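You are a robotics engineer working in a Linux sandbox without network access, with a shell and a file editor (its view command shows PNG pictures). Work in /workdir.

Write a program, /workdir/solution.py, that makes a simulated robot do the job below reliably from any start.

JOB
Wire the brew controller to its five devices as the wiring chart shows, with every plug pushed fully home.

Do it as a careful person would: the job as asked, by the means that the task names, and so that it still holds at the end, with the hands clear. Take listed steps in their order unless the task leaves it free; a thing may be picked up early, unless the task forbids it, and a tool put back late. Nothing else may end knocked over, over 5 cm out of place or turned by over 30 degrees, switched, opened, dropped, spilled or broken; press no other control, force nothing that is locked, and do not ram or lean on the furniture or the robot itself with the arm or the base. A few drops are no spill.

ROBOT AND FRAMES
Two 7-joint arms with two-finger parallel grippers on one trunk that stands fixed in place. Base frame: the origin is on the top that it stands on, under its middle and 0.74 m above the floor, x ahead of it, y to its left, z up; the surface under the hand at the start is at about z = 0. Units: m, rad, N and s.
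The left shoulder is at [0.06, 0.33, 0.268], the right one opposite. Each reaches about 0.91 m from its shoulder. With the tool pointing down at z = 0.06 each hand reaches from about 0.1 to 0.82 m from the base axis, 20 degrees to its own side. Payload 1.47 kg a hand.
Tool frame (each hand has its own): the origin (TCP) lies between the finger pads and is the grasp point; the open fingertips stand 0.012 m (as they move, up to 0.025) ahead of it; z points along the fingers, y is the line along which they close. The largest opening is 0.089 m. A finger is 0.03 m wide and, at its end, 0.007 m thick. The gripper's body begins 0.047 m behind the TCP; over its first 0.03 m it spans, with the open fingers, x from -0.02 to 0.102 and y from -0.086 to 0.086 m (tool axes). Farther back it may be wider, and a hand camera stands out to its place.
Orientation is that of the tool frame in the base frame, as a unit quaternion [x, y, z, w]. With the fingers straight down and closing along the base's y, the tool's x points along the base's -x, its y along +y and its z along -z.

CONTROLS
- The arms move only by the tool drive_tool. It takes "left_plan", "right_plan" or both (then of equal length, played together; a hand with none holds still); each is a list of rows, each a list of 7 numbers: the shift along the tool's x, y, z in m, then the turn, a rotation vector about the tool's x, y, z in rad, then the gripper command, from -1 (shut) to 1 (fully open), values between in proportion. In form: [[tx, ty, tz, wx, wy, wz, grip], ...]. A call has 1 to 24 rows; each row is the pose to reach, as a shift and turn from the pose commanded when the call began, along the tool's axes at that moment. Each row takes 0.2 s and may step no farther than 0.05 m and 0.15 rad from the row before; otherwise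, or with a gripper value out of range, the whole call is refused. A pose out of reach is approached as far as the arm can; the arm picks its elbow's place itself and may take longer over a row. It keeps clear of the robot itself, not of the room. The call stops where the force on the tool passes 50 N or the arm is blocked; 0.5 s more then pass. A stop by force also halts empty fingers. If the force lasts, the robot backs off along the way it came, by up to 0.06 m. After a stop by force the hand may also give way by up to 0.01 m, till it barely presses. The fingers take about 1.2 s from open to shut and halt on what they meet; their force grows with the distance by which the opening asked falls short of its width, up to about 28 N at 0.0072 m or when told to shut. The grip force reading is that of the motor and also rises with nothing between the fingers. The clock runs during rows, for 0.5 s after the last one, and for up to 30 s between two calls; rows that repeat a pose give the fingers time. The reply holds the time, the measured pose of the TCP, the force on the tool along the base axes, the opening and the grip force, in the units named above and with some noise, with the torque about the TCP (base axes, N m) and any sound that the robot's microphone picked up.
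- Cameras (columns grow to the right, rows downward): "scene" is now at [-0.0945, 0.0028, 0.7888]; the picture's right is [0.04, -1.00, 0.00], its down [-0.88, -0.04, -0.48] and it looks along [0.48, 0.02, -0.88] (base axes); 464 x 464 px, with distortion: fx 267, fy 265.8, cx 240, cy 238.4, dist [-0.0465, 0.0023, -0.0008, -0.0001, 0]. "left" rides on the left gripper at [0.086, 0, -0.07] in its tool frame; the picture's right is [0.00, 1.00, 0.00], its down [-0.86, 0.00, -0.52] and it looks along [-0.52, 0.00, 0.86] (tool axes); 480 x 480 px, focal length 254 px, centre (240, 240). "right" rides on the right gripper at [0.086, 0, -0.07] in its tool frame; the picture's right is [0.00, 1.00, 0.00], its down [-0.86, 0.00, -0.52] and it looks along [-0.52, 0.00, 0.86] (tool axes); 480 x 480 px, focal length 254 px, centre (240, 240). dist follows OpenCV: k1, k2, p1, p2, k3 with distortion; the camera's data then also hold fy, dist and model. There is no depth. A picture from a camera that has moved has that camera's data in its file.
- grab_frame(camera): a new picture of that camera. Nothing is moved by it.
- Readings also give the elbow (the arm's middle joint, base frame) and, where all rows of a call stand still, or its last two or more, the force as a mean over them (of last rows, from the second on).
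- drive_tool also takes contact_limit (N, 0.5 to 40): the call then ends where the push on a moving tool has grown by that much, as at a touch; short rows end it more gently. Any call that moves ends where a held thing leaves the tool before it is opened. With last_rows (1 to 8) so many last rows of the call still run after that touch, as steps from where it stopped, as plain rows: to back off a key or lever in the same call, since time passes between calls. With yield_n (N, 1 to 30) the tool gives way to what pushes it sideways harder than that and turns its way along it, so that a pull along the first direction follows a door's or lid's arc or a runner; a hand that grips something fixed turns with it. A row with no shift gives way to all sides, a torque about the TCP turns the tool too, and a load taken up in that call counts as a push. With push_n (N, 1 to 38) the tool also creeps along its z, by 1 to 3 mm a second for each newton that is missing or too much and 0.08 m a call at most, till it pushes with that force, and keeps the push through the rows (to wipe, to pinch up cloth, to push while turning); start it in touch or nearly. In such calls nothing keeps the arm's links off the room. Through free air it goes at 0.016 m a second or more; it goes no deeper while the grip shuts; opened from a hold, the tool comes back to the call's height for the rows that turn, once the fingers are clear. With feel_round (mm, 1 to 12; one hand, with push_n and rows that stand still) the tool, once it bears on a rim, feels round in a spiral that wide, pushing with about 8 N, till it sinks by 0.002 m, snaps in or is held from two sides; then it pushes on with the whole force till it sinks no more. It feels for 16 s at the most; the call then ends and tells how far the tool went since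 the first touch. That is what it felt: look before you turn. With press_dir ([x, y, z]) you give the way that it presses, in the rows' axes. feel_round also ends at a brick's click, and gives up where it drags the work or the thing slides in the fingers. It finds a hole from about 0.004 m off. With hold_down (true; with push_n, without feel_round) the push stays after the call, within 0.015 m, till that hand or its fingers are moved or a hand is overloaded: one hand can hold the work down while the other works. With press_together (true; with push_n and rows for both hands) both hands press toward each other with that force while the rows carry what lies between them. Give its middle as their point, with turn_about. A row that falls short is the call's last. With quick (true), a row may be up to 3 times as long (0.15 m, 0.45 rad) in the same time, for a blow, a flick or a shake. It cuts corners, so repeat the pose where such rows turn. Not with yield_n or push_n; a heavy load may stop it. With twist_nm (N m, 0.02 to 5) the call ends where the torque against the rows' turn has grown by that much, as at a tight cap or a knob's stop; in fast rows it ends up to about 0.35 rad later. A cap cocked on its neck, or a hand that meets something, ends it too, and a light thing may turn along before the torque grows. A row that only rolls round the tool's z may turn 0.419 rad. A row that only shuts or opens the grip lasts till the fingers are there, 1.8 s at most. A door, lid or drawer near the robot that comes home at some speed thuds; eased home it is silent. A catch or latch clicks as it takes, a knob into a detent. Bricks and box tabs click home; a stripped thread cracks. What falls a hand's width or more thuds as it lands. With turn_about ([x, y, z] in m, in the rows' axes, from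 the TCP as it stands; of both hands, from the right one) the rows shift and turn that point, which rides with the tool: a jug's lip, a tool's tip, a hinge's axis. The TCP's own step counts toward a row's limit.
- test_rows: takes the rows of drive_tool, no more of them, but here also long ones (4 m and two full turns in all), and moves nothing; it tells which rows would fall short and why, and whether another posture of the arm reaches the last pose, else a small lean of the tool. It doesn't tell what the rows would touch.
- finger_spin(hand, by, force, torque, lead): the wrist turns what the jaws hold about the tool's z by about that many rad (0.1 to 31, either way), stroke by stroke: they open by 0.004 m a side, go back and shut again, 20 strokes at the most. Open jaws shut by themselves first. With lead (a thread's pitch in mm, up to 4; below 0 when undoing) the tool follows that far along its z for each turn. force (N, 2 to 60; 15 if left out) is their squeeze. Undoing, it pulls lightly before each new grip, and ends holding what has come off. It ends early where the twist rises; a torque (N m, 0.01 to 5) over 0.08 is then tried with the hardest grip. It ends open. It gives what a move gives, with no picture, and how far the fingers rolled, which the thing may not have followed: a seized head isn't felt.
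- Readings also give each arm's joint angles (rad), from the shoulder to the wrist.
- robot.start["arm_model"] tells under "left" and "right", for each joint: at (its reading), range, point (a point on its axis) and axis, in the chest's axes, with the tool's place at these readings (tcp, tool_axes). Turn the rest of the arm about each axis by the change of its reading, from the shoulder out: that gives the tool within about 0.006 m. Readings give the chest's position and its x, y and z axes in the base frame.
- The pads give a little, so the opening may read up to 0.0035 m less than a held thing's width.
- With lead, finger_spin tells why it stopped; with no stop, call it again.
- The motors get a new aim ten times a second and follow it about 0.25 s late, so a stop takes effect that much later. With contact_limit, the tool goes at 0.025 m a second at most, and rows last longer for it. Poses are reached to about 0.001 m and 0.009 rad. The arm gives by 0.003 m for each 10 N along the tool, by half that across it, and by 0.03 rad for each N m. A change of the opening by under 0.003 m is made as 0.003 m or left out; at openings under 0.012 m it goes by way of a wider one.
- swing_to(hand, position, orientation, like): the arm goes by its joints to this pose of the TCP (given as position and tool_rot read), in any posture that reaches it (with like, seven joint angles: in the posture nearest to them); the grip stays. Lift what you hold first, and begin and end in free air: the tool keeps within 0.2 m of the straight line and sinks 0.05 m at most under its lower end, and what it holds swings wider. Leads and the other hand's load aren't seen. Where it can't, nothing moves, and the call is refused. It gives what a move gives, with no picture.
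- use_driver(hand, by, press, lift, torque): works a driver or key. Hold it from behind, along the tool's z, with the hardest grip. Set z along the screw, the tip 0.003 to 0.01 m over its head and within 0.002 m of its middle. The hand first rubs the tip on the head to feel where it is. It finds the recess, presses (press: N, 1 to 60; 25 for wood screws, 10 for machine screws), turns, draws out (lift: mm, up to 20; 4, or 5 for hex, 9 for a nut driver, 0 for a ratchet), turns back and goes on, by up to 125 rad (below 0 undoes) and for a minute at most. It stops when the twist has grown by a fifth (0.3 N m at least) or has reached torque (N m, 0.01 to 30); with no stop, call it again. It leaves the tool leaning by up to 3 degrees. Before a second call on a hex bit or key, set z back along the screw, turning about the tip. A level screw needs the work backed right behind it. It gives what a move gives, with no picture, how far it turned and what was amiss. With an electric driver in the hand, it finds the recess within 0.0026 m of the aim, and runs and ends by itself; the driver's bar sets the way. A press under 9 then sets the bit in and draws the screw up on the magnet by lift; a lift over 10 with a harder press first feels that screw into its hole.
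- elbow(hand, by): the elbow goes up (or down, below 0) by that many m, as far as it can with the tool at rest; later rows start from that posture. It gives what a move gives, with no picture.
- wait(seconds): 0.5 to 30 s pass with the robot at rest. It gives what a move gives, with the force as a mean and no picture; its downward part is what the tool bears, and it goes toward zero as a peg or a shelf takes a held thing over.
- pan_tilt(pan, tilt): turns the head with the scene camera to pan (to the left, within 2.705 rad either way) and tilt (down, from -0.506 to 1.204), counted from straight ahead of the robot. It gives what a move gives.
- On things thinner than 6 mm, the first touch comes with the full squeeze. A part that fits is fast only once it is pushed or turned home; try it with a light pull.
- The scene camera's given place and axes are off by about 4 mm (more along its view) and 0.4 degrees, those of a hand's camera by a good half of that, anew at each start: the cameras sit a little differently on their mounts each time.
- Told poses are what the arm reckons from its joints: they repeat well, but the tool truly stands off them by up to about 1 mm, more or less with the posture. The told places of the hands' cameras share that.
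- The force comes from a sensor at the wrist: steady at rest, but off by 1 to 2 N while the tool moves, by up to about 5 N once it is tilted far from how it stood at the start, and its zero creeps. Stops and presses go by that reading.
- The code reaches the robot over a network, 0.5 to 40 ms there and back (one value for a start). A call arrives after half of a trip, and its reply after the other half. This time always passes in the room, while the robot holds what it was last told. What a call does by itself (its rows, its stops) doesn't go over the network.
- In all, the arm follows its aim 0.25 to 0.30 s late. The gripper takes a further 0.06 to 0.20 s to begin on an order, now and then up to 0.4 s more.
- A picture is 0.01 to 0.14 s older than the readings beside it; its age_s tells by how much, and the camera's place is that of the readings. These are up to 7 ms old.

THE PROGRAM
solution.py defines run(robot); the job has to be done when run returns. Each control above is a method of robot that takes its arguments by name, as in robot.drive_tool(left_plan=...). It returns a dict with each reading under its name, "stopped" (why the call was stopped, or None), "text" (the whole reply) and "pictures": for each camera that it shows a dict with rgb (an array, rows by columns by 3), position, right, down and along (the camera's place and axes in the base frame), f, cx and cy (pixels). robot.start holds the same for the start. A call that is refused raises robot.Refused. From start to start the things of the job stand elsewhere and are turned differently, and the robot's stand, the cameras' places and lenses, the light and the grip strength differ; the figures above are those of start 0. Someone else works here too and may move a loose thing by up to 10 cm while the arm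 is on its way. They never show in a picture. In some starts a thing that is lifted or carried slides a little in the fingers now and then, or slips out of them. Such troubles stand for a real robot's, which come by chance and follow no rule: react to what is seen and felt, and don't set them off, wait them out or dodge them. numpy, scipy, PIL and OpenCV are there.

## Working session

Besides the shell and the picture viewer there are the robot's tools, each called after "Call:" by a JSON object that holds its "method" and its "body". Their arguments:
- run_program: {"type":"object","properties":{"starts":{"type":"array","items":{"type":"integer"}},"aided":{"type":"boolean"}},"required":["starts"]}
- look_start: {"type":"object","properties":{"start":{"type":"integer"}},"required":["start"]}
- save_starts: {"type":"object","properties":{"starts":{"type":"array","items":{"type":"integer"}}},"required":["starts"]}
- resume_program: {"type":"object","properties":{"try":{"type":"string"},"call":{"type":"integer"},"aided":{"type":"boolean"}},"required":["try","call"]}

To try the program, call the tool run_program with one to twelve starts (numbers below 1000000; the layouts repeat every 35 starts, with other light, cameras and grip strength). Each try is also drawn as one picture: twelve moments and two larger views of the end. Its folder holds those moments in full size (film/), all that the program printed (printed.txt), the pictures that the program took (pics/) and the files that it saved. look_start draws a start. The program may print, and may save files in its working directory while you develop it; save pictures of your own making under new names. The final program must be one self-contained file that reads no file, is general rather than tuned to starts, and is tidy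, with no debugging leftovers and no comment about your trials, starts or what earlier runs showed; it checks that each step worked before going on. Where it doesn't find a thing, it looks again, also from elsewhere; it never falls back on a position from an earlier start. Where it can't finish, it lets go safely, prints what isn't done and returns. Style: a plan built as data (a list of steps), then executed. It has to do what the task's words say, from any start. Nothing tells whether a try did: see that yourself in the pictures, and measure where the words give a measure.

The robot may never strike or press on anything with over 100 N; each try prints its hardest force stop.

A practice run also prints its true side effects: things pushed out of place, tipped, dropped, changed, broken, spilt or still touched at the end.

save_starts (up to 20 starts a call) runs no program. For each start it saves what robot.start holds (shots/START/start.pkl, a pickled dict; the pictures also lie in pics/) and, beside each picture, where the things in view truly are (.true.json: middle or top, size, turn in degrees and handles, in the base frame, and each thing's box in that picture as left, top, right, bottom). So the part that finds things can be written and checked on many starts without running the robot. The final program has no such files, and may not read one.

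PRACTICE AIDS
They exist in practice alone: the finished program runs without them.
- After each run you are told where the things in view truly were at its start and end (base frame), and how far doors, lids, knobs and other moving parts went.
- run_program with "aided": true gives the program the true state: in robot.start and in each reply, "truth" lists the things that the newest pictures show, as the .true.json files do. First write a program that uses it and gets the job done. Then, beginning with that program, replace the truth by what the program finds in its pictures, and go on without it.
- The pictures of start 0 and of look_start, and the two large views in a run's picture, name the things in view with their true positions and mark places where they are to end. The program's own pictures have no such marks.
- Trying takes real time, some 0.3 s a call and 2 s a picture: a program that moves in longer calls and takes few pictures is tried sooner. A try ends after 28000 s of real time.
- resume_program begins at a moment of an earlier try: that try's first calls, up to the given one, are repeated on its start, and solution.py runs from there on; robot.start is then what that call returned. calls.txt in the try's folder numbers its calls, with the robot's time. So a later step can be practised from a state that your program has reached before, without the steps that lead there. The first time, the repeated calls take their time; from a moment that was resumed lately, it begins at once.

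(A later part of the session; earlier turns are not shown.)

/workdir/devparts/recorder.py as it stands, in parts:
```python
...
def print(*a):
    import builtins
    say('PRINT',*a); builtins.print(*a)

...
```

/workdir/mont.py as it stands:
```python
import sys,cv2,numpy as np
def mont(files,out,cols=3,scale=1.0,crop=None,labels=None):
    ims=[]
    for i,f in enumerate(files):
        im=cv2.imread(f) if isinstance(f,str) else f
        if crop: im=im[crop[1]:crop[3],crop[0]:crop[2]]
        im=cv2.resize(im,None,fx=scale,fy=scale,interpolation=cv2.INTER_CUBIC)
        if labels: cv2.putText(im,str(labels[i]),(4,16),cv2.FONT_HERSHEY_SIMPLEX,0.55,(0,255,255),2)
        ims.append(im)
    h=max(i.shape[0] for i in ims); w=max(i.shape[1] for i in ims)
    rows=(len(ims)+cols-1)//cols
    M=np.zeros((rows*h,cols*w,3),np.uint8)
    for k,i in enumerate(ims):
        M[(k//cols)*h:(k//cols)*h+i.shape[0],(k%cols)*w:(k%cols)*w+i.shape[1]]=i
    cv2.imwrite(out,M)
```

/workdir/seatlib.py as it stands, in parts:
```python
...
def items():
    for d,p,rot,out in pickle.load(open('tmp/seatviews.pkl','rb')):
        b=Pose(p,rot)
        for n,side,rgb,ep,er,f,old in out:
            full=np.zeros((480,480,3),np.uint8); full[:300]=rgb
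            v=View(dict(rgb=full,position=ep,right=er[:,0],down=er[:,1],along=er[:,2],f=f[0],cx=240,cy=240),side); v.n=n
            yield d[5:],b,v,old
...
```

```bash
cd /workdir && cat parts/55*.py parts/40*.py
```

```text
# ---------------------------------------------------------------- moving an arm

class Setback(Exception):
    """A step went wrong and has to be tried anew."""


class Arm:
    """One arm with its latest readings; its poses are in the base frame."""

    def __init__(self, robot, side):
        self.robot, self.side = robot, side
        self.chain = Chain(robot.start, side)
        self.rest = np.array(REST[side])
        self.mount = np.zeros(6)
        self.opening, self.closed_on = WIDEST, 0.0
        self.heard, self.balked = [], []
        self.take(robot.start)
        self.unloaded = self.force

    @property
    def holding(self):
        return self.opening == 0 and self.gap > 0.002

    def take(self, reply):
        """Keeps the readings of a reply and tells why the call was stopped, if it was."""
        def reading(name):
            return np.array(reply[f"{self.side}_{name}"], float)

        self.pose = Pose(reading("position"), Rotation.from_quat(reading("tool_rot")).as_matrix() @ DOWN)
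        self.force, self.torque = reading("ft_force"), reading("torque")
        self.gap, self.joints = float(reading("finger_gap")), reading("joint angles")
        self.heard += [line for line in reply["text"].splitlines() if "heard" in line]
        return reply["stopped"]

    def call(self, control, **arguments):
        try:
            return self.take(control(**arguments))
        except self.robot.Refused as refusal:
            raise Setback(str(refusal)) from None

    def look(self):
        reply = self.robot.grab_frame(camera=self.side)
        return View(reply["pictures"][self.side], self.side, self.mount)

    def drive(self, poses, **options):
        grip = float(np.clip(2 * self.opening / WIDEST - 1, -1, 1))
        far, angle = self.pose.distance(poses[0])
        lead_in = np.linspace(0, 1, 2 + int(max(far / 0.04, angle / 0.12)))[1:-1]
        steps = [self.pose.inverse() @ pose for pose in [self.pose.towards(poses[0], s) for s in lead_in] + poses]
        rows = [[*(DOWN @ step.p).tolist(), *(DOWN @ rotvec(step.rot)).tolist(), grip] for step in steps]
        return self.call(self.robot.drive_tool, **{f"{self.side}_plan": rows}, **options)

    def glide(self, goal, speed=0.15, **options):
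        """A straight move that starts and ends gently; tells why it was stopped, if it was."""
        far, angle = self.pose.distance(goal)
        rows = max(far / (0.2 * speed), angle / 0.09)
        calls = 1 + int(rows / 22)
        shares = np.linspace(0, 1, 2 + int(rows / calls))[1:]
        for left in range(calls, 0, -1):
            stop = self.drive([self.pose.towards(goal, s * s * (3 - 2 * s) / left) for s in shares], **options)
            if stop:
                return stop
        return None

    def move(self, goal, speed=0.15, within=0.003):
        """Goes through free air and corrects what is left over."""
        for _ in range(4):
            if self.glide(goal, speed):
                raise Setback("the hand met something on its way")
            far, angle = self.pose.distance(goal)
            if far < within and angle < 10 * within:
                return
        if far > within + 0.003 or angle > 0.04:
            raise Setback("the hand falls short of its goal")

    def creep(self, goal, limit=5.0):
        """Goes slowly where something may be in the way; tells whether it got there without a lasting load."""
        for _ in range(3):
            if not self.glide(goal, 0.08, contact_limit=limit) or np.linalg.norm(self.force - self.unloaded) > 1.6:
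                break
        return self.pose.distance(goal)[0] < 0.005

    def fingers(self, opening):
        self.opening = opening
        self.drive([self.pose] * 2)
        self.closed_on = self.gap

    def swing(self, goal):
        """Goes by the joints to a posture, in parts so short that the way is the foreseen one."""
        for q in np.linspace(self.joints, goal, 2 + int(np.abs(goal - self.joints).max() / 1.3))[1:]:
            pose = self.chain.forward(q)[0]
            if self.call(self.robot.swing_to, hand=self.side, position=pose.p.tolist(), like=q.tolist(),
                         orientation=Rotation.from_matrix(pose.rot @ DOWN).as_quat().tolist()):
                raise Setback("the arm met something in a swing")
        self.unloaded = self.force

    def route(self, goal, board):
        """Postures that lead clear of the room to the given one, or None."""
        def raised(q):
            return np.r_[RAISED, q[4], np.copysign(1.3, q[5]), q[6]]

        tucked = self.joints + (-0.5, 0, 0.5, 0, 0, 0, 0)
        for first in ([], [tucked], [raised(self.joints)]):
            for last in ([goal], [raised(goal), goal]):
                if self.chain.swings_clear([self.joints, *first, *last], board):
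                    return first + last
        return None

    def best_route(self, poses, board):
        """The easiest way to the first pose from which straight moves lead through the others, and its cost."""
        options = [(self.chain.strain(self.chain.trace(q, poses[1:]), board) + 0.03 * np.abs(q - self.joints).sum()
                    + 2 * sum(np.abs(q - balked).max() < 0.8 for balked in self.balked), q)
                   for q in self.chain.postures(poses[0])]
        for cost, q in sorted(options, key=lambda option: option[0]):
            route = self.route(q, board) if cost < np.inf else None
            if route:
                return cost, route
        return np.inf, None

    def follow(self, route):
        if route is None:
            raise Setback("there is no clear way for the arm")
        try:
            for q in route:
                self.swing(q)
        except Setback:
            self.balked.append(route[-1])
            raise

    def rise(self, board, height=SWING_Z, attempts=10):
        """Goes straight up, and works free of whatever holds the arm back."""
        for attempt in range(attempts):
            if self.pose.p[2] > height - 0.01:
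                return
            stop = self.glide(self.pose.at_height(height), 0.1, contact_limit=4 + attempt // 3)
            if not stop:
                return
            if "blocked" in stop:
                self.call(self.robot.elbow, hand=self.side, by=0.05)
            self.give_way(board)
        raise Setback("the hand can't rise")

    def give_way(self, board):
        """Follows the pull of a cord that has come taut round the fingers, or backs off what they rub on."""
        hand, pull = board.inverse() @ self.pose, (self.force - self.unloaded) @ board.rot
        say('  snag', self.robot.n, hand.p, pull)  # DEV
        goal = hand.shifted(0.04 * pull / max(np.linalg.norm(pull), 3.0))
        goal.p[0] = min(goal.p[0], max(hand.p[0], -0.055))
        goal.p[2] = max(goal.p[2], np.clip(hand.p[2], 0.045, 0.11))
        self.glide(board @ goal, 0.08, contact_limit=8)

    def retire(self, board):
        if np.abs(self.joints - self.rest).max() > 0.15:
            self.rise(board)
            self.follow(self.route(self.rest, board))

# ---------------------------------------------------------------- where to take a lead, and where to lay it

@dataclass(eq=False)
class Hold:
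    """A way to take a lead, in the board's frame; `back` is how far behind the plug it has the cord."""
    plug: Plug
    hand: Pose
    width: float
    play: float
    cost: float
    entry: tuple = (0.0, 0.0, 0.0)
    back: float = 0.0
    backwards: bool = False

    @property
    def opening(self):
        return self.width + self.play

    @property
    def firm(self):
        """Whether the plug can be pushed into its socket with this hold; a flat one would roll in a neck hold."""
        return not (self.back or self.backwards or (self.width == NECK_WIDTH and kind_of(self.plug.colour).flat))

    @property
    def entrance(self):
        return self.hand.shifted(self.hand.level.rot @ self.entry)

    @property
    def lookout(self):
        """The hand's pose above the hold from which its camera sees both the hold and the plug."""
        return self.hand.level.at_height(0.15 + 1.2 * min(self.back, 0.1))

    def way_out(self, covered, board, seated):
        """The hand's poses that draw the plug back and lift it, and whether that frees it of a cord that covers it."""
        wanted = 0.055 if self.back else 0.025
        if covered and self.firm:
            wanted = kind_of(self.plug.colour).tip - self.plug.pose.local(self.hand.p)[0] - 0.002
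        for pull in (wanted, 0.012, 0.0):
            pose = self.hand.shifted(self.hand.level.rot @ (pull if self.backwards else -pull, self.entry[1], 0.002))
            if hand_room(pose, self.width, seated) > 0.002 and fold_room(board.at(pose.p)) > 0:
                break
        return [pose, lifted(pose)], pull == wanted or not covered


def lifted(hand):
    """The pose to which a hand rises from the table: back from the board, and high enough to turn."""
    return Pose(np.array([min(hand.p[0], -0.06), hand.p[1], CARRY_Z]), hand.rot)


def hook_of(plugs):
    """The point of a lead's cord that lies farthest behind the row of bells, or None where it passes before them."""
    points = [(x, y) for plug in plugs for x, y in plug.cord if y > BELLS_Y + BELL_WIDTH and x > -0.25]
    return max(points, key=lambda point: point[1], default=None)


def way_over(hand, hook):
    """The hand's poses that peel a hooked cord off the table and carry it across the bells."""
    top = Pose(np.array([max(hook[0], -0.12), hook[1], CLEAR_Z]), hand.rot)
    return [top, top.shifted((0, -0.2, 0))]


def hand_room(hand, opening, seated):
    """The room that a hand leaves to the fixtures and to the plugs in the sockets."""
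    parts = [(-0.015, 0.015, opening / 2 + 0.007, -FINGERTIP), (-0.008, 0.008, opening / 2 + 0.014, -0.015),
             (-0.015, 0.015, opening / 2 + 0.007, 0.015)]
    points = np.concatenate([mesh(np.linspace(x0, x1, 7), np.linspace(-half, half, 11), z).reshape(-1, 3)
                             for x0, x1, half, z in parts + HAND_PARTS])
    x, y, z = hand.at(points).T
    plugs = [(-BODY - NECK - 0.01, 0.0, SOCKETS[socket][0] - 0.009, SOCKETS[socket][0] + 0.009, SOCKET_Z + PLUG_Z)
             for socket in seated]
    room = min(np.max([x0 - x, x - x1, y0 - y, y - y1, z - top], 0).min() for x0, x1, y0, y1, top in FIXTURES + plugs)
    return min(room, z[points[:, 2] > 0].min() - 0.015)


def fold_room(points):
    """How much nearer to a shoulder a hand at these points of the base frame may come."""
    return np.linalg.norm(np.abs(points[..., :2]) - SHOULDER, axis=-1) - FOLDED


def footprint(hand, opening):
    """The spots that the fingers come down on or close over, weighted so that a cord across them sums to about 1."""
    spots = mesh(np.arange(-0.017, 0.0171, CELL), np.arange(-0.024, 0.0241, CELL), 0).reshape(-1, 3)
    weights = np.interp(np.abs(spots[:, 1]) - opening / 2, (0, 0.002, 0.007, 0.009), (1, 0.5, 0.4, 0))
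    return hand.level.at(spots), weights / 160


class Clutter:
    """Where leads lie round a plug, as if seen straight from above: close to the table, and higher up."""
    REACH = 0.24

    def __init__(self, sights, plug):
        self.corner = plug.middle[:2] - self.REACH
        cells = mesh(*[c + np.arange(0, 2 * self.REACH, CELL) for c in self.corner], 0)[:, :, 0]
        layers = [cv2.dilate(np.max(list(sight.without(plug).values()), 0), disc(3)) for sight in sights]
        layers = [np.where(sight.seen, layer, np.float32(2)) for sight, layer in zip(sights, layers)]
        heights = np.arange(0.002, 0.06, 0.002)
        filled = np.array([np.min([sight.read(layer, cells + z * UP, 2) for sight, layer in zip(sights, layers)], 0)
                           for z in heights])
        self.seen = filled[0] <= 1
        filled[filled > 1] = 0
        filled[:6] += 2 * cv2.morphologyEx(filled[2:6].min(0), cv2.MORPH_OPEN, disc(9))
        self.low, self.from_level = filled[:7].max(0), np.maximum.accumulate(filled[::-1])[::-1]

    def above(self, height):
        return self.from_level[np.clip(int(height / 0.002) - 1, 0, len(self.from_level) - 1)]

    def covers(self, hold):
        """Whether another cord lies across the part of the plug that is ahead of the fingers."""
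        plug = hold.plug.pose
        ahead = np.arange(plug.local(hold.entrance.p)[0] + 0.012, kind_of(hold.plug.colour).tip + 0.002, CELL)
        return len(ahead) > 0 and read(self.above(0), self.corner, plug.at(mesh(ahead, 0, 0)[:, 0, 0])).max() > 0.5

    def mess(self, hold):
        """How much is in the way of a hold, less what its entry pushes aside."""
        def amount(layer, hand):
            spots, weights = footprint(hand, hold.opening)
            return read(layer, self.corner, spots) @ weights

        if hold.entry[2]:
            return amount(self.above(0.017), hold.entrance) + amount(self.low, hold.hand)
        layer = self.above(hold.hand.p[2] - FINGERTIP - 0.004)
        return amount(layer, hold.entrance) + 0.1 * amount(layer, hold.hand)


def holds_of(plug, course):
    """The holds on a plug's body and neck, those along its cord, and some of them with the hand turned round."""
    lean = min(0.0, plug.pose.pitch + 0.35)
    holds = []
    for grip, cost in GRIPS.items():
        hand = placed(*plug.pose.at((grip, 0, 0)), plug.pose.yaw, lean)
        corner = FINGERTIP * np.cos(lean) + 0.015 * np.abs(np.sin(lean))
        height = corner + max(0.0026 - 0.004 * abs(lean), plug.middle[2] - 0.022)
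        hand = hand @ placed(0, 0, (height - hand.p[2]) / np.cos(lean))
        width = kind_of(plug.colour).width if grip > -BODY - NECK else NECK_WIDTH
        holds += [Hold(plug, hand, width, play, cost + tight + detour, entry)
                  for play, tight in PLAYS.items() for entry, detour in ENTRIES.items()]
    course = np.vstack([plug.pose.at([(-BODY - NECK + x, 0, 0) for x in (0.004, 0)]), course])
    for index in range(5, len(course) - 7, 2):
        (x, y, z), way = course[index - 3:index + 4].mean(0), course[index - 3] - course[index + 3]
        hand = placed(x, y, FINGERTIP + max(0.0005, z - 0.011), np.arctan2(way[1], way[0]))
        cost = 0.03 * index + 20 * abs(way[2])
        holds.append(Hold(plug, hand, CORD_WIDTH, max(PLAYS), cost, back=NECK + 0.004 * index))
    half_turn = placed(0, 0, 0, np.pi)
    return holds + [replace(hold, hand=hold.hand @ half_turn, cost=hold.cost + 1, backwards=True)
                    for hold in holds if not any(hold.entry)]


def free_place(clutter, hold, wish, board, seated):
    """The hand's pose that lays a held plug on bare table, shifted about as wished and turned towards the board."""
    plug = hold.plug.pose.level
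    room = ndimage.distance_transform_edt(clutter.seen & (clutter.above(0) < 0.4)).astype(np.float32) * CELL
    most = 0.5 if hold.back else 1.2
    turned = Pose(plug.p, heading(plug.yaw - np.clip(plug.yaw, -most, most) * np.any(wish)))
    hand = turned @ plug.inverse() @ (hold.hand.at_height(FINGERTIP + 0.0005) if hold.back else hold.hand)
    shifts = mesh(np.arange(-0.12, 0.121, 0.005), np.arange(-0.12, 0.121, 0.005), 0).reshape(-1, 3)
    fronts = plug.p + shifts
    clear = np.min([read(room, clutter.corner, turned.at((x, 0, 0)) + shifts) for x in (0.005, -0.015, -0.035)], 0)
    cost = 60 * np.maximum(0.02 - clear, 0) + 15 * np.linalg.norm(shifts - wish, axis=1)
    cost += 25 * np.maximum(fronts[:, 0] + 0.045, 0) + 30 * np.maximum(np.abs(fronts[:, 1] + 0.01) - 0.32, 0)
    cost += 60 * np.maximum(0.02 - fold_room(board.at(hand.p + shifts)), 0) + 30 * np.maximum(-0.2 - fronts[:, 0], 0)
    cost += 40 * np.maximum(0.22 - board.at(hand.p + shifts)[:, 0], 0)
    for socket in set(seated) & set(WIRING[hold.plug.colour]):
        stretch = np.linalg.norm((hand.p + shifts)[:, :2] - (0, SOCKETS[socket][0]), axis=1)
        cost += 40 * np.maximum(stretch + hold.back + 0.13 - CORD_LENGTH, 0)
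    places = (hand.shifted(shifts[index]) for index in np.argsort(cost))
    return next((place for place in places if hand_room(place, hold.opening, seated) > 0.008), hold.hand)


# ---------------------------------------------------------------- the plan

LOOSE, HALF_IN, PINCHING, HOME = "not in", "not fully home in", "pinching a cord at", "home in"


@dataclass(eq=False)
class Step:
    """One plug of a lead that is to go into one socket."""
    colour: str
    socket: str
    state: str = LOOSE
    offered: bool = False  # the plug has been put to the socket, so it may be in it
    clicked: bool = False
    leeway: float = 0.0027  # a plug that seems to stand out by more is pushed again
    portrait: np.ndarray = None  # how the plug looked when it had just been pushed home
    plug: Plug = None
    hook: tuple = None  # where the cord runs behind a bell, which it would drag along
    tries: int = 0
    shifts: int = 0
    pulls: int = 0
    topples: int = 0
    urgency: int = 0
    failed_holds: list = field(default_factory=list)

    @property
    def misses(self):
        """The tries so far that have got the plug nowhere."""
        return self.tries - self.shifts

    def fall_back(self):
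        """Notes that the socket has been found empty."""
        self.state, self.offered, self.clicked = LOOSE, False, False

    def compare(self, now):
        """Keeps the first portrait of a seated plug, and notes if a later one shows it tugged out a little."""
        if self.state == HOME and self.portrait is None:
            self.portrait = now
        elif self.state == HOME and creepage(self.portrait, now) > MOST_CREEP:
            say('  crept', self.socket, creepage(self.portrait, now))  # DEV
            self.state = HALF_IN
        if self.state != HOME:
            self.portrait = None

    def shift_wanted(self):
        """Away from the board and a little towards the socket, which keeps the cord from twisting."""
        aside = -0.1 if self.hook else np.clip(SOCKETS[self.socket][0] - self.plug.middle[1], -0.02, 0.02)
        return np.array([-0.045, aside, 0]) * (1 + 0.4 * self.shifts)


def drape(first, second):
    """The likely course of a cord between two plugs."""
    t = np.linspace(0, 1, 40)[:, None]
    weights = np.hstack([(1 - t) ** 3, 3 * t * (1 - t) ** 2, 3 * t * t * (1 - t), t ** 3])
    for reach in np.arange(0.02, 0.3, 0.01):
        ends = [end.at([(0, 0, 0), (-BODY - NECK - reach, 0, 0)])[:, :2] for end in (first, second)]
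        course = weights @ np.vstack([ends[0], ends[1][::-1]])
        if np.linalg.norm(np.diff(course, axis=0), axis=1).sum() > CORD_LENGTH + BODY:
            break
    return course


def covered(plug):
    """For each lead, how much of it lies over a plug."""
    spots, weights = footprint(plug.pose @ placed(max(GRIPS), 0, 0), 0.026)
    return {colour: plug.sight.read(layer, spots) @ weights for colour, layer in plug.sight.without(plug).items()}


def riders(plug):
    """The leads that lie across a plug's cord and would be dragged along with it."""
    return {colour for colour, layer in plug.sight.soft.items() if colour != plug.colour and len(plug.cord)
            and read(layer, plug.sight.corner, plug.cord[:50]).max() > 0.55}


def easiest_order(steps):
    """The steps in the order that leaves each plug least covered by cords when its turn comes."""
    leads = {colour: frozenset(step for step in steps if step.colour == colour) for colour in WIRING}
    lying, riding = {step: covered(step.plug) for step in steps}, {step: riders(step.plug) for step in steps}

    @lru_cache(None)
    def course(colour, left):
        loose = {step.socket: step.plug.pose for step in left}
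        return drape(*[loose.get(socket) or placed(0, SOCKETS[socket][0], 0) for socket in WIRING[colour]])

    @lru_cache(None)
    def cover(step, colour, left):
        if left == leads[colour]:
            return min(1.3 * lying[step][colour], 1.0)
        cord, upset = course(colour, left), 0.0
        if colour == step.colour:
            twisted = cord[0, 1] < cord[-1, 1]
            upset = 5 * max(np.linalg.norm(cord[0] - cord[-1]) - 0.15, 0) + 0.3 * twisted
            cord = cord[15:] if step.socket == WIRING[colour][0] else cord[:-15]
        near = np.interp(np.linalg.norm(cord - step.plug.middle[:2], axis=1).min(), (0.02, 0.06), (1, 0))
        return upset + near * np.interp(step.plug.middle[0], (-0.12, -0.06), (0.9, 1.2))

    @lru_cache(None)
    def best(left):
        options = []
        for step in (step for step in steps if step in left):
            cost, order = best(left - {step})
            cost = 0.97 * cost + sum(cover(step, colour, left & leads[colour]) for colour in WIRING)
            cost += 0.3 * sum(other.colour in riding[step] for other in left)
            cost += 50 * any(other.hook for other in left & leads[step.colour] - {step})
            cost += 0.12 * sum(len(left & lead) == 1 for lead in leads.values() if step not in lead)
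            options.append((cost - 0.1 * len(left) * step.urgency, [step] + order))
        return min(options, key=lambda option: option[0], default=(0.0, []))

    return best(frozenset(steps))[1]
```

```bash
cd /workdir && cat pics.py calls.py brief.py chk.py devparts/recorder.py
```

```text
from dev import *
# pics.py run tagprefix lo hi [cols scale crop]
L=loadlog(sys.argv[1]); V=[v for t in sys.argv[2].split(',') for v in views_of(L,t) if int(sys.argv[3])<=v.n<=int(sys.argv[4])]; V.sort(key=lambda v:v.n)
cols=int(sys.argv[5]) if len(sys.argv)>5 else 4; sc=float(sys.argv[6]) if len(sys.argv)>6 else 1
crop=eval(sys.argv[7]) if len(sys.argv)>7 else None
mont([up(v) for v in V],'tmp/a.png',cols,sc,crop,[f'{v.n} {v.tag}' for v in V])
from dev import *
L=loadlog(sys.argv[1]); b=board0(L); s='left'
for n,name,kw,r,tag in L:
    if int(sys.argv[2])<=n<=int(sys.argv[3]) and 'left_position' in r:
        s=kw.get('hand') or ('left' if 'left_plan' in kw else 'right')
        P=Pose(np.array(r[s+'_position']),Rotation.from_quat(r[s+'_tool_rot']).as_matrix()@DOWN)
        print(n,tag,name[:5],s[0],np.round(b.local(P.p),3),'yaw %.2f'%P.yaw,np.round(r[s+'_ft_force'],1),r[s+'_finger_gap'],(r['stopped'] or '')[:110],[l for l in r['text'].splitlines() if 'heard' in l] or '')
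import sys,re,glob
for path in sorted(glob.glob('/workdir/runs/%03d_*'%int(sys.argv[1])),key=lambda p:int(p.split('start')[1])):
    if len(sys.argv)>2 and path.split('start')[1] not in sys.argv[2:]: continue
    print('#####',path.split('/')[-1]); cur=None; rows=[]
    for l in open(path+'/dev.txt'):
        l=l.rstrip()
        if l.startswith('=='): cur={'head':l[3:].replace('controller ','c').replace(' unseen []',''),'n':0,'odd':[]}; rows.append(cur)
        elif l.startswith('SEATED'): pass
        elif l.startswith('seat') or 'All ten' in l: pass
        elif cur is None or l.startswith('seat') or not l.startswith(('  ','PRINT')): rows.append({'head':l[:400],'odd':['.']})
        elif l.startswith('  choose'):
            cur['n']+=1; cur['choose']=l.split(None,2)[2]
        elif l.startswith('  seen'):
            e=eval(l[l.index('['):l.index(']')+1]); a=int(l.split()[-1])
            if max(map(abs,e))>2.9 or abs(a)>5: cur['odd'].append(l.strip())
        elif l.startswith('  gap'):
            g=float(l.split()[1]); cur['gap']=g
            if g>0.008 and abs(g-(0.017 if 'white' in cur['head'] else 0.013))>0.0006 or g<0.002: cur['odd'].append('gap %g'%g)
        elif l.startswith('   pushed'):
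            p,r,f=[eval(x) for x in re.findall(r'\[[-0-9., ]+\]',l)]; tip=15 if ('blue' in cur['head'] or 'yellow' in cur['head']) else 11
            if abs(p[0]-tip)>2.5 or abs(p[2])>3 or abs(r[1])>10 or f[0]<-30 or 'snap' not in l: cur['odd']+= [cur.get('touch',''),cur.get('felt',''),l.strip()]
        elif l.startswith('   touch'): cur['touch']=l.strip().split('] ')[0]+']'
        elif l.startswith('   felt'): cur['felt']=l.strip().split('] ')[0]+']'
        elif l.startswith('PRINT'): cur['odd'].append(l[6:].split(': ',1)[-1][:60] if 'Not done' not in l else l[6:])
        else: cur['odd'].append(l.strip()[:200])
    ok=0
    for r in rows:
        c=r.get('choose','')
        if r['odd'] or not re.search(r'mess 0.0. grip .* to None',c) or r['n']!=2 or 'unseen' in r['head']: print(r['head'],'|',c.replace(' False','').replace("'",''),'| n%d'%r['n'] if r.get('n',2)!=2 else '',' '.join(r['odd']))
        else: ok+=1
    print('plain',ok)
import sys,glob,cv2,numpy as np
# chk.py RUN : first and last film frame, plus the chart, for each start
rows=[]
for d in sorted(glob.glob('runs/%03d_*'%int(sys.argv[1])),key=lambda p:int(p.split('start')[1])):
    if len(sys.argv)>2 and d.split('start')[1] not in sys.argv[2:]: continue
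    f=sorted(glob.glob(d+'/film/*.png')); a,b=cv2.imread(f[0]),cv2.imread(f[-1])
    r=np.hstack([cv2.resize(i[70:290,0:420],None,fx=1.6,fy=1.6,interpolation=cv2.INTER_CUBIC) for i in (a,b)])
    cv2.putText(r,d[5:],(5,20),0,0.7,(0,255,255),2); rows.append(r)
cv2.imwrite('tmp/a.png',np.vstack(rows))
import pickle, time, traceback
class Recorder:
    """dev only"""
    def __init__(s, robot):
        s._r=robot; s.start=robot.start; s.Refused=robot.Refused; s.log=[]; s.n=0; s.truth=robot.start.get('truth'); s.tag=''
        s.last=robot.start
    def __getattr__(s,name):
        f=getattr(s._r,name)
        def call(**kw):
            try: r=f(**kw)
            except s._r.Refused as e:
                s.log.append((s.n,name,kw,{'refused':str(e)},s.tag)); raise
            s.n+=1; s.last=r
            if r.get('truth'): s.truth=r['truth']
            s.log.append((s.n,name,kw,r,s.tag))
            return r
        return call
    def save(s):
        import cv2, numpy as np
        out=[]
        for n,name,kw,r,tag in [(0,'start',{},s.start,'')]+s.log:
            r=dict(r)
            if r.get('pictures'):
                r['pictures']={c:dict(p,rgb=cv2.imencode('.png',np.asarray(p['rgb'],np.uint8))[1]) for c,p in r['pictures'].items()}
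            out.append((n,name,kw,r,tag))
        pickle.dump(out,open('log.pkl','wb'))
def recorded(fn):
    def run(robot):
        R=Recorder(robot)
        try: fn(R)
        except Exception: print(traceback.format_exc())
        finally: R.save()
    return run
def dev_error(bench,plug):
    T=[t for t in (bench.robot.truth or []) if t['name']==plug.colour+' plug']
    if not T: return
    k=kind_of(plug.colour)
    t=min(T,key=lambda t:np.linalg.norm(bench.board.local(t['centre'])-plug.middle)); cen=plug.pose.at((k.tip-t['size'][2]/2,0,0))
    say('  seen',plug.colour,round(float(plug.score),2),'tilt',t['tilt'],'err',np.round((cen-bench.board.local(t['centre']))@plug.pose.rot*1000,1),round(float(np.degrees(wrap(plug.pose.yaw-np.radians(t['yaw']+90))))))
def dev_state(arm,mouth,tip,zero,w):
    say('  ',w,np.round(mouth.local(arm.pose.at(tip.p))*1000,1),np.round(np.degrees(rotvec(arm.pose.rot@tip.rot@mouth.rot.T)),1),np.round(arm.force-zero[0],1),arm.heard[-1:] or '')
def say(*a):
    open('dev.txt','a').write(' '.join(str(np.round(x,4).tolist() if isinstance(x,np.ndarray) else round(float(x),4) if isinstance(x,(float,np.floating)) else x) for x in a).replace('np.float64','').replace('np.float32','')+'\n')
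def print(*a):
    import builtins
    say('PRINT',*a); builtins.print(*a)

def dev_choice(bench,m,least):
    h=m.hold; g=h.plug.pose.local(h.hand.p)[0]
    say('  choose',bench.robot.n,m.arm.side,'cost %.2f mess %.2f'%(least,m.clutter.mess(h)),'cord %.3f z %.3f'%(h.back,h.hand.p[2]-FINGERTIP) if h.back else 'grip %.3f'%g,'tight'*(h.play<0.01),h.entry if any(h.entry) else '','BACKW'*h.backwards,'pitch %.2f'%h.plug.pose.pitch if h.plug.pose.pitch else '','to',m.place and np.round(m.place.p[:2],3).tolist())
```

```bash
cd /workdir && python calls.py 036_start168 22 45; python pics.py 036_start168 side,close 10 200 6 0.6 2>&1 | tail -2
```

```text
                  ~~~~^^^^^^^^^^^^^^^^^^^^^^
FileNotFoundError: [Errno 2] No such file or directory: '036_start168/log.pkl'Traceback (most recent call last):
  File "/workdir/calls.py", line 2, in <module>
    L=loadlog(sys.argv[1]); b=board0(L); s='left'
  File "/workdir/dev.py", line 10, in loadlog
    L=pickle.load(open(path+'/log.pkl','rb'))
                  ~~~~^^^^^^^^^^^^^^^^^^^^^^
FileNotFoundError: [Errno 2] No such file or directory: '036_start168/log.pkl'
```

View /workdir/tmp/a.png

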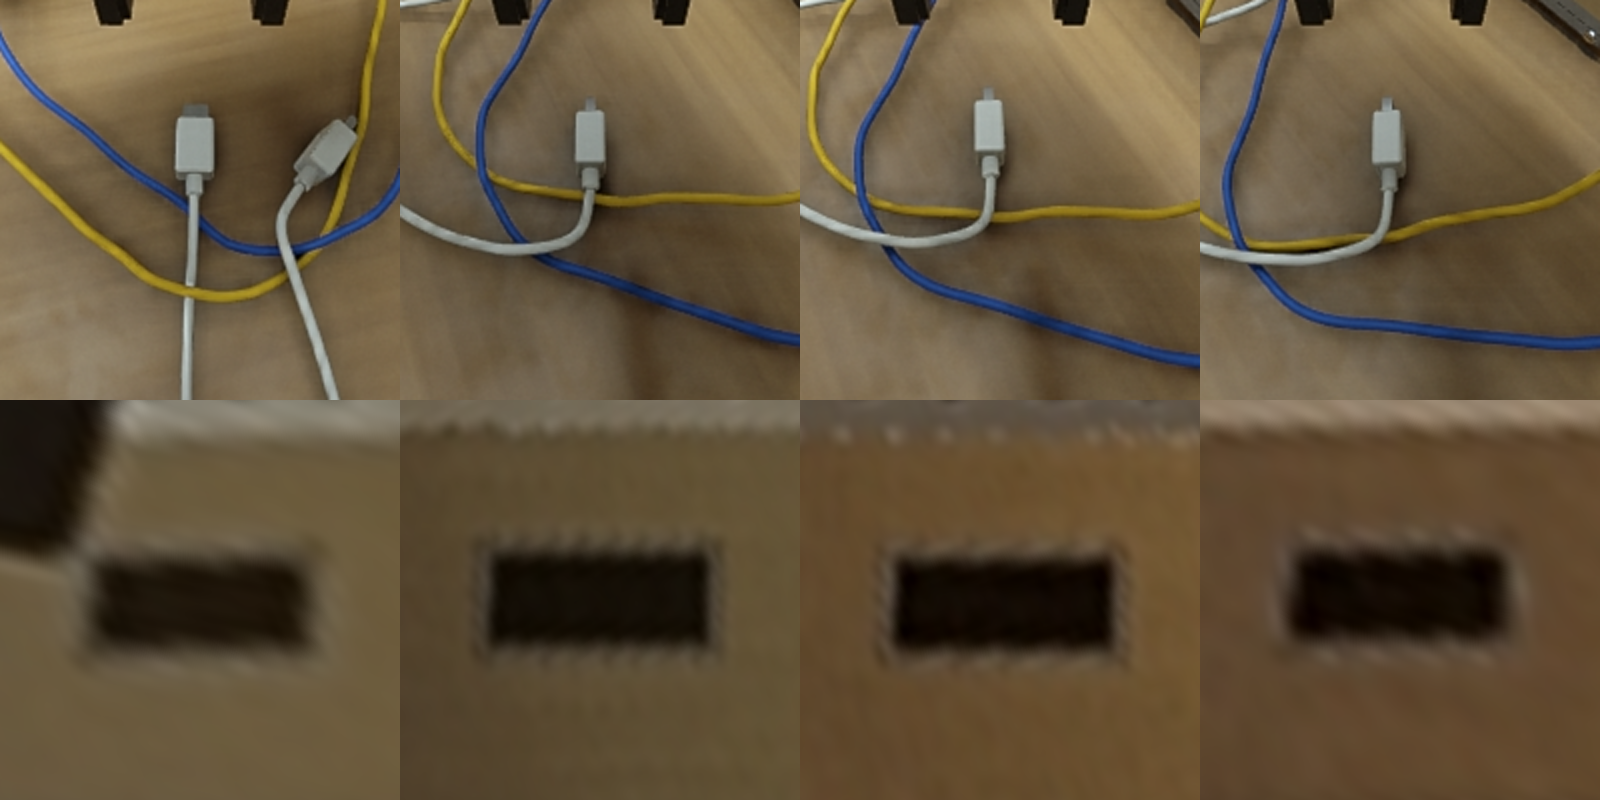

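```bash
cd /workdir && python calls.py runs/036_start168 22 42 | cut -c1-200; python pics.py runs/036_start168 close 10 760 8 0.8 "(140,120,340,380)" 2>&1 | tail -2; sed -n 1,60p dev.py
```

```text
22 side white drive l [-0.129 -0.16   0.15 ] yaw 1.06 [-0.3  0.3 -0.8] 0.0289  
24 take drive l [-0.13 -0.16  0.11] yaw 1.09 [-0.2  0.1 -0.6] 0.0289  
25 take drive l [-0.13 -0.16  0.11] yaw 1.09 [-0.4  0.3 -0.8] 0.0289  
26 take drive l [-0.13  -0.159  0.027] yaw 1.10 [-0.3  0.2 -0.8] 0.0289  
27 take drive l [-0.13  -0.159  0.027] yaw 1.10 [-0.3  0.4 -0.7] 0.0133  
28 tip drive l [-0.13  -0.159  0.027] yaw 1.10 [-0.4  0.1 -0.8] 0.0279  
29 tip drive l [-0.129 -0.16   0.035] yaw 1.10 [-0.1  0.2 -0.7] 0.0279  
30 tip drive l [-0.107 -0.17   0.04 ] yaw 1.10 [-0.4  0.3 -0.8] 0.0279  
31 letgo drive l [-0.107 -0.17   0.04 ] yaw 1.10 [-0.3  0.4 -0.7] 0.0248  
32 letgo drive l [-0.108 -0.17   0.27 ] yaw 1.10 [-0.3  0.4 -0.8] 0.0248  
33 survey swing l [-0.023  0.047  0.213] yaw 0.56 [-0.1 -0.1 -0.5] 0.0248  
34 survey swing l [-0.035  0.249  0.24 ] yaw 0.00 [-0.3  0.3 -0.7] 0.0248  
35 survey drive l [-0.035  0.248  0.24 ] yaw 0.00 [-0.5  0.3 -0.7] 0.0248  
37 survey swing l [-0.033 -0.002  0.24 ] yaw 0.00 [-0.4  0.6 -0.4] 0.0248  
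38 survey drive l [-0.033 -0.001  0.24 ] yaw 0.00 [-0.3  0.6 -0.7] 0.0248  
40 survey swing l [-0.132  0.345  0.391] yaw 0.80 [-0.3  0.3 -0.8] 0.0248  
41 survey swing r [-0.031 -0.251  0.24 ] yaw -0.00 [ 0.1 -0.7  0.8] 0.022  
42 survey drive r [-0.031 -0.251  0.24 ] yaw 0.00 [-0.1 -0.5  0.5] 0.022  
import glob,pickle,json,time,sys
say=dev_error=dev_choice=dev_state=lambda *a:None
exec(''.join(open(f).read() for f in sorted(glob.glob('/workdir/parts/*.py'))))
from mont import mont
def start(i): return pickle.load(open(f'/workdir/shots/{i}/start.pkl','rb'))
def truth(i):
    return json.load(open(f'/workdir/shots/{i}/pics/000_scene.true.json'))['things']
def loadlog(path):
    if isinstance(path,int): path=glob.glob('/workdir/runs/%03d_*'%path)[0]
    L=pickle.load(open(path+'/log.pkl','rb'))
    for n,name,kw,r,tag in L:
        for c,p in (r.get('pictures') or {}).items(): p['rgb']=cv2.imdecode(p['rgb'],1)
    return L
def bgr(rgb): return np.ascontiguousarray(np.clip(rgb,0,255).astype(np.uint8)[:,:,::-1])
np.set_printoptions(precision=4,suppress=True,linewidth=160)
def views_of(L,tagstart):
    out=[]
    for n,name,kw,r,tag in L:
        if 'left_position' in r: last=r
        if name=='grab_frame' and tag.startswith(tagstart):
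            c=kw['camera']
            tool=Pose(np.array(last[c+'_position']),Rotation.from_quat(last[c+'_tool_rot']).as_matrix()@DOWN) if c!='scene' else None
            v=View(r['pictures'][c],c); v.hand=tool; v.tag=tag; v.n=n; v.reply=r; v.last=last; out.append(v)
    return out
def board0(L): return find_board([View(p) for p in L[0][3]['pictures'].values()])[0]
def ortho(v,board,z=0.005,res=0.001,x=(-0.36,0.04),y=(-0.42,0.44)):
    P=board.at(mesh(np.arange(x[1],x[0],-res),np.arange(y[1],y[0],-res),z)[:,:,0]); px=v.project(P)
    return bgr(v.sample(px,method=cv2.INTER_CUBIC)*v.shows(px)[...,None])
def up(v): return bgr(v.rgb)[::-1,::-1].copy()
COL={'red':(0,0,255),'black':(60,60,60),'yellow':(0,220,255),'blue':(255,80,0),'white':(255,255,255)}
def draw_top(T,plugs=(),s=1.0):
    im=np.zeros((*T.SIZE,3),np.float32); im[T.seen]=(90,140,120)
    for c,m in T.shares.items(): im=im*(1-m[...,None])+m[...,None]*np.array(COL[c])
    im=cv2.resize(im.astype(np.uint8)[::-1,::-1].copy(),None,fx=s,fy=s)
    def px(P): c=(np.asarray(P)[...,:2]-T.CORNER)/T.CELL; return np.round((np.stack([T.SIZE[1]-0.5-c[...,1],T.SIZE[0]-0.5-c[...,0]],-1)*s-0.5)*16).astype(np.int32)
    for p in plugs:
        k=kind_of(p.colour); w=k.width/2
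        cv2.polylines(im,[px(p.pose.at([(0,w,0),(-BODY,w,0),(-BODY,-w,0),(0,-w,0),(0,0,0),(k.tip,0,0),(0,0,0)]))],True,(255,0,255),1,cv2.LINE_AA,4)
        if len(p.cord): cv2.polylines(im,[px(p.cord)],False,(255,0,255),1,cv2.LINE_AA,4)
        cv2.putText(im,'%.2f'%p.score,tuple((px(p.pose.p)//16+(8,0)).tolist()),0,0.4,(0,0,0),1)
    return im
def true_pose(t,board):
    kind=kind_of(t['name'].split()[0])
    return board.inverse()@placed(*t['centre'],np.radians(t['yaw']+90))@placed(t['size'][2]/2-kind.tip,0,0)
def file_view(p):
    j=json.load(open(p[:-4]+'.json')); j['rgb']=cv2.imread(p)[:,:,::-1]
    v=View(j,p.split('_')[-1][:-4]); v.n=int(p.split('/')[-1].split('_')[0]); return v
def run_views(d):
    return [file_view(p) for p in sorted(glob.glob(d+'/pics/*.png'),key=lambda p:int(p.split('/')[-1].split('_')[0]))]
def run_board(V):
    b=find_board([v for v in V if v.n==0])[0]; close=[v for v in V if v.n>0 and v.side!='scene'][:6]
    b,m,h=fit_board(close,b)
    for v in V:
        if v.side in m: v.remount(m[v.side])
    return b
```

View /workdir/tmp/a.png

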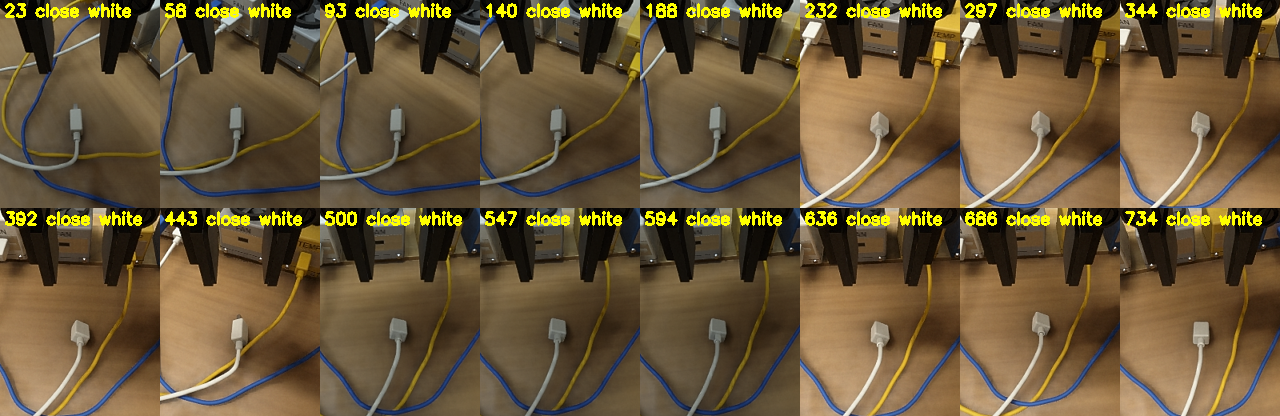

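```bash
cd /workdir && python - <<'E'
import glob,collections
C=collections.Counter()
for f in sorted(glob.glob('runs/*/dev.txt')):
    if '036_' in f: continue
    cur=''
    for l in open(f):
        if l.startswith('=='): cur=l.strip()
        if l.startswith('  choose'): ch=l.strip()
        if l.startswith('  gap') and 'white' in cur:
            g=float(l.split()[1]); C[round(g,3)]+=1
            if g>0.0178 or 0.011<g<0.016: print(f[5:-8],cur[:70],'|',ch[7:80],g)
print(sorted(C.items()))
E
grep -h "white" runs/03[1-4]*/printed.txt | sort | uniq -c; python pics.py runs/036_start168 side 200 250 3 1.0; grep -n "def measure" -A48 parts/30_table.py
```

```text
[(0.0, 13), (0.003, 5), (0.004, 1), (0.007, 28), (0.017, 120)]
      1 Not done: the white lead is not in FAN.
      4 The white plug for FAN needs another try: the fingers can't get down round the lead.
      7 The white plug for FAN needs another try: the plug doesn't go home.
      1 The white plug for controller FAN needs another try: the fingers can't get down round the lead.
      2 The white plug for controller FAN needs another try: the plug doesn't go home.
203:def measure(sights, plug):
204-    """A plug's pose from several sights: nose down where its cord is held up, and on the table if they agree."""
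205-    colour, kind = plug.colour, kind_of(plug.colour)
206-    good = [sight for sight in sights if sight.sees(plug.middle)] or [plug.sight]
207-
208-    def found(fit):
209-        fit, score = settle(good, colour, fit)
210-        return Plug(colour, fit, score, max(good, key=lambda sight: best_fit([sight], colour, fit, fit)[1]))
211-
212-    for _ in range(2):
213-        heights = cord_course(sights, plug)[2:5, 2]
214-        dip = np.interp(heights.mean() if len(heights) else 0, *NOSE_DIP)
215-        z = max(PLUG_Z, kind.tip * np.sin(dip) + kind.hole[1] / 2 - 0.0005) + BODY / 2 * np.sin(dip)
216-        place = plug.middle[:2] - (z - plug.middle[2]) * plug.sight.slant(plug.middle)
217-        plug = found(np.r_[place, z, plug.fit[3], -dip])
218-    if plug.score < 0.5:
219-        higher = np.array([(*middle, plug.fit[3], 0) for middle in plug.ray()])
220-        raised = found(best_fit(good, colour, higher)[0])
221-        if raised.score > plug.score + 0.15:
222-            return raised
223-    return plug
224-
225-
226-def cord_course(sights, plug):
227-    """Points 4 mm apart along a plug's cord, each at the height at which the other sights show the cord too."""
228-    heights, options = np.arange(0.0025, 0.07, 0.002), [(0.0, np.zeros((0, 3)))]
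229-    climb = 0.04 * ((heights[:, None] - heights) / 0.002) ** 2
230-    for sight in sights:
231-        trace = sight.trace_cord(plug.colour, plug.pose)
232-        if not len(trace):
233-            continue
234-        flat = np.c_[trace, np.full(len(trace), sight.z)][:, None]
235-        points = flat + (sight.eye - flat) * ((heights - sight.z) / (sight.eye[2] - sight.z))[:, None]
236-        merits = sum(other.read(other.soft[plug.colour], points) for other in sights) - 2 * heights
237-        total, earlier = -50 * np.abs(heights - plug.pose.at((-BODY - NECK, 0, 0))[2]), []
238-        for merit in merits:
239-            earlier.append((total - climb).argmax(1))
240-            total = (total - climb).max(1) + merit
241-        levels = [total.argmax()]
242-        for choice in earlier[:0:-1]:
243-            levels.insert(0, choice[levels[0]])
244-        options.append((total.max() - len(trace), points[np.arange(len(trace)), levels]))
245-    return max(options, key=lambda option: option[0])[1]
246-
247-
248-def plug_at(sights, colour, socket):
249-    """The plug that sits in a socket, home or not, or None; the sights are laid at the sockets' height."""
250-    middle = np.array([-BODY / 2, SOCKETS[socket][0], SOCKET_Z])
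251-    sight = min(sights, key=lambda sight: np.linalg.norm(sight.slant(middle)))
```

View /workdir/tmp/a.png

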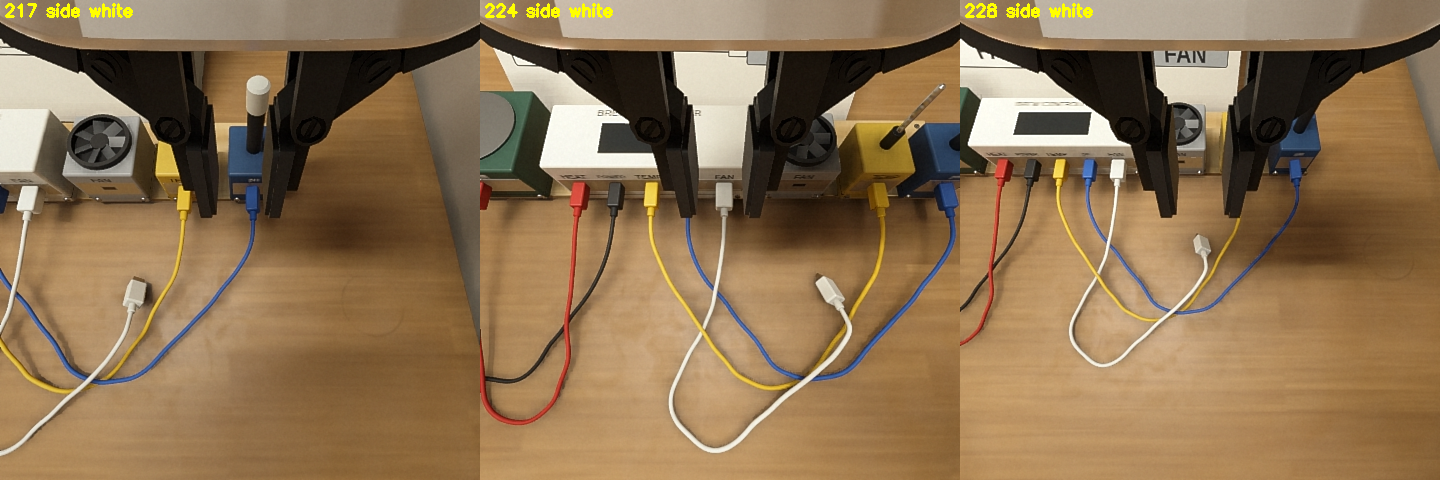

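```bash
cd /workdir && cat parts/50*.py && cat edit.py
```

```text
# ---------------------------------------------------------------- postures

class Chain:
    """An arm's joints, to foresee which posture a move will lead to."""

    def __init__(self, start, side):
        model, chest = start["arm_model"][side], np.array(start["chest position"])
        self.zero = np.array(model["at"])
        self.points = np.array(model["point"]) + chest
        self.axes = np.array([unit(np.array(a)) for a in model["axis"]])
        self.tool = Pose(model["tcp"] + chest, Rotation.from_matrix(np.array(model["tool_axes"]).T).as_matrix() @ DOWN)
        self.low, self.high = (np.array(model["range"]) + (0.03, -0.03)).T
        self.sense = self.axes[0, 2]

    def forward(self, q):
        """The tool's pose, and a point and the direction of each joint's axis."""
        rot, shift, points, axes = np.eye(3), np.zeros(3), [], []
        for point, axis, angle in zip(self.points, self.axes, q - self.zero):
            points.append(rot @ point + shift)
            axes.append(rot @ axis)
            rot = rot @ turn(axis, angle)
            shift = points[-1] - rot @ point
        return Pose(shift, rot) @ self.tool, np.array(points), np.array(axes)

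    def linearise(self, q, goal):
        tool, points, axes = self.forward(q)
        error = np.r_[goal.p - tool.p, rotvec(goal.rot @ tool.rot.T)]
        return np.vstack([np.cross(axes, tool.p - points).T, axes.T]), error

    def solve(self, q, goal, limited=True):
        """The posture nearest to q that reaches the goal, or None."""
        for _ in range(40):
            jac, error = self.linearise(q, goal)
            if np.abs(error).max() < 3e-4:
                return q
            free = np.ones(7)
            for _ in range(2):
                step = free * (jac.T @ np.linalg.solve((jac * free) @ jac.T + 1e-5 * np.eye(6), error))
                stuck = ((q <= self.low) & (step < 0)) | ((q >= self.high) & (step > 0))
                if not (limited and stuck.any()):
                    break
                free[stuck] = 0
            q = q + step * min(1.0, 0.3 / (np.abs(step).max() + 1e-9))
            if limited:
                q = np.clip(q, self.low, self.high)
        return None

    def trace(self, q, poses):
        """The postures along straight moves through the poses, or None."""
        trail, here = [q], self.forward(q)[0]
        for goal in poses:
            far, angle = here.distance(goal)
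            for share in np.linspace(0, 1, 2 + int(max(far / 0.04, angle / 0.15)))[1:]:
                q = self.solve(q, here.towards(goal, share))
                if q is None or np.abs(q - trail[-1]).max() > 0.7:
                    return None
                trail.append(q)
            here = goal
        return trail

    def postures(self, goal):
        """Elbow-up postures that reach the goal: the wrist either way round, the elbow leaning more or less."""
        way = goal.p - self.points[0]
        towards = self.sense * np.arctan2(way[1], way[0])
        found = []
        for seed in ([towards, 0.1, 0, 2.3, 0, 0.7, np.pi], [towards, 0.5, 0, 1.7, np.pi, -0.9, 0]):
            middle = self.solve(np.array(seed), goal, limited=False)
            if middle is not None:
                found += [middle] + self.leanings(middle, goal, 1) + self.leanings(middle, goal, -1)
        found = [np.r_[wrap(q[:3]), q[3], wrap(q[4:])] for q in found]
        return [q for q in found if np.all((q > self.low) & (q < self.high))]

    def leanings(self, q, goal, sign):
        """Postures met while the elbow swings to one side and the tool stays."""
        found, way = [], sign * np.eye(7)[0]
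        first = last = self.forward(q)[1][3]
        for _ in range(30):
            null = np.linalg.svd(self.linearise(q, goal)[0])[2][-1]
            way = null * np.sign(null @ way)
            q = self.solve(q + 0.15 * way, goal, limited=False)
            if q is None:
                break
            elbow = self.forward(q)[1][3]
            if np.linalg.norm(elbow - first) > 0.18:
                break
            if np.linalg.norm(elbow - last) > 0.02:
                found.append(q)
                last = elbow
        return found

    def clearance(self, q, board):
        """Room between the arm's widest parts and the side wall."""
        tool, points, axes = self.forward(q)
        parts = [points[3] - 0.09 * self.sense * axes[3], points[5] - 0.07 * self.sense * axes[5],
                 points[6], *tool.at([(-0.07, 0, 0.08), (0, 0.04, 0.02), (0, -0.04, 0.02)])]
        return board.local(parts)[:, 1].min() - WALL_Y - 0.057

    def swings_clear(self, postures, board):
        """Whether swings through the postures keep off the wall and above all that is on the table."""
        least = min(0.012, self.clearance(postures[0], board) - 0.002)
        for here, there in zip(postures, postures[1:]):
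            for q in np.linspace(here, there, 3 + int(np.abs(there - here).max() / 0.15))[1:-1]:
                x, _, z = board.local(self.forward(q)[0].at(HAND_CORNERS)).T
                if self.clearance(q, board) < least or np.any(z < np.interp(x, *SKYLINE)):
                    return False
        return True

    def strain(self, trail, board):
        """What speaks against a run of postures; infinite where it can't be done."""
        if trail is None:
            return np.inf
        q = np.array(trail)
        room = min(self.clearance(posture, board) for posture in q)
        across = max(self.sense * self.forward(posture)[0].p[1] for posture in (q[0], q[-1]))
        straightest, tightest = q[:, 3].min(), q[:, 3].max()
        flipping = len(q) > 1 and np.abs(q[:, 5]).min() < 0.15
        if room < 0.015 or across > FARTHEST_ACROSS or straightest < 0.75 or tightest > 3.115 or flipping:
            return np.inf
        lean = max(0.0, 0.5 - self.forward(q[-1])[1][3, 2])
        return (30 * max(0.0, 0.06 - room) + 1.5 * max(0.0, 1.4 - straightest) + 6 * max(0.0, tightest - 3.0)
                + 3 * lean + 4 * max(0.0, np.abs(q[:, [4, 6]]).max() - 2.85) + 0.3 * (q[0, 5] < 0)
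                + 15 * max(0.0, across - 0.1) + 0.3 * across
                + 0.05 * np.abs(q[:, 2]).max() + 0.1 * np.abs(np.diff(q[:, :3], axis=0)).sum())


def sub(f,*pairs):
    s=open(f).read()
    for a,b in pairs:
        assert s.count(a)==1,(f,a,s.count(a))
        s=s.replace(a,b)
    open(f,'w').write(s)
def between(f,a,b,new):
    s=open(f).read(); i=s.index(a); j=s.index(b,i) if b else len(s)
    open(f,'w').write(s[:i]+new+s[j:])
```

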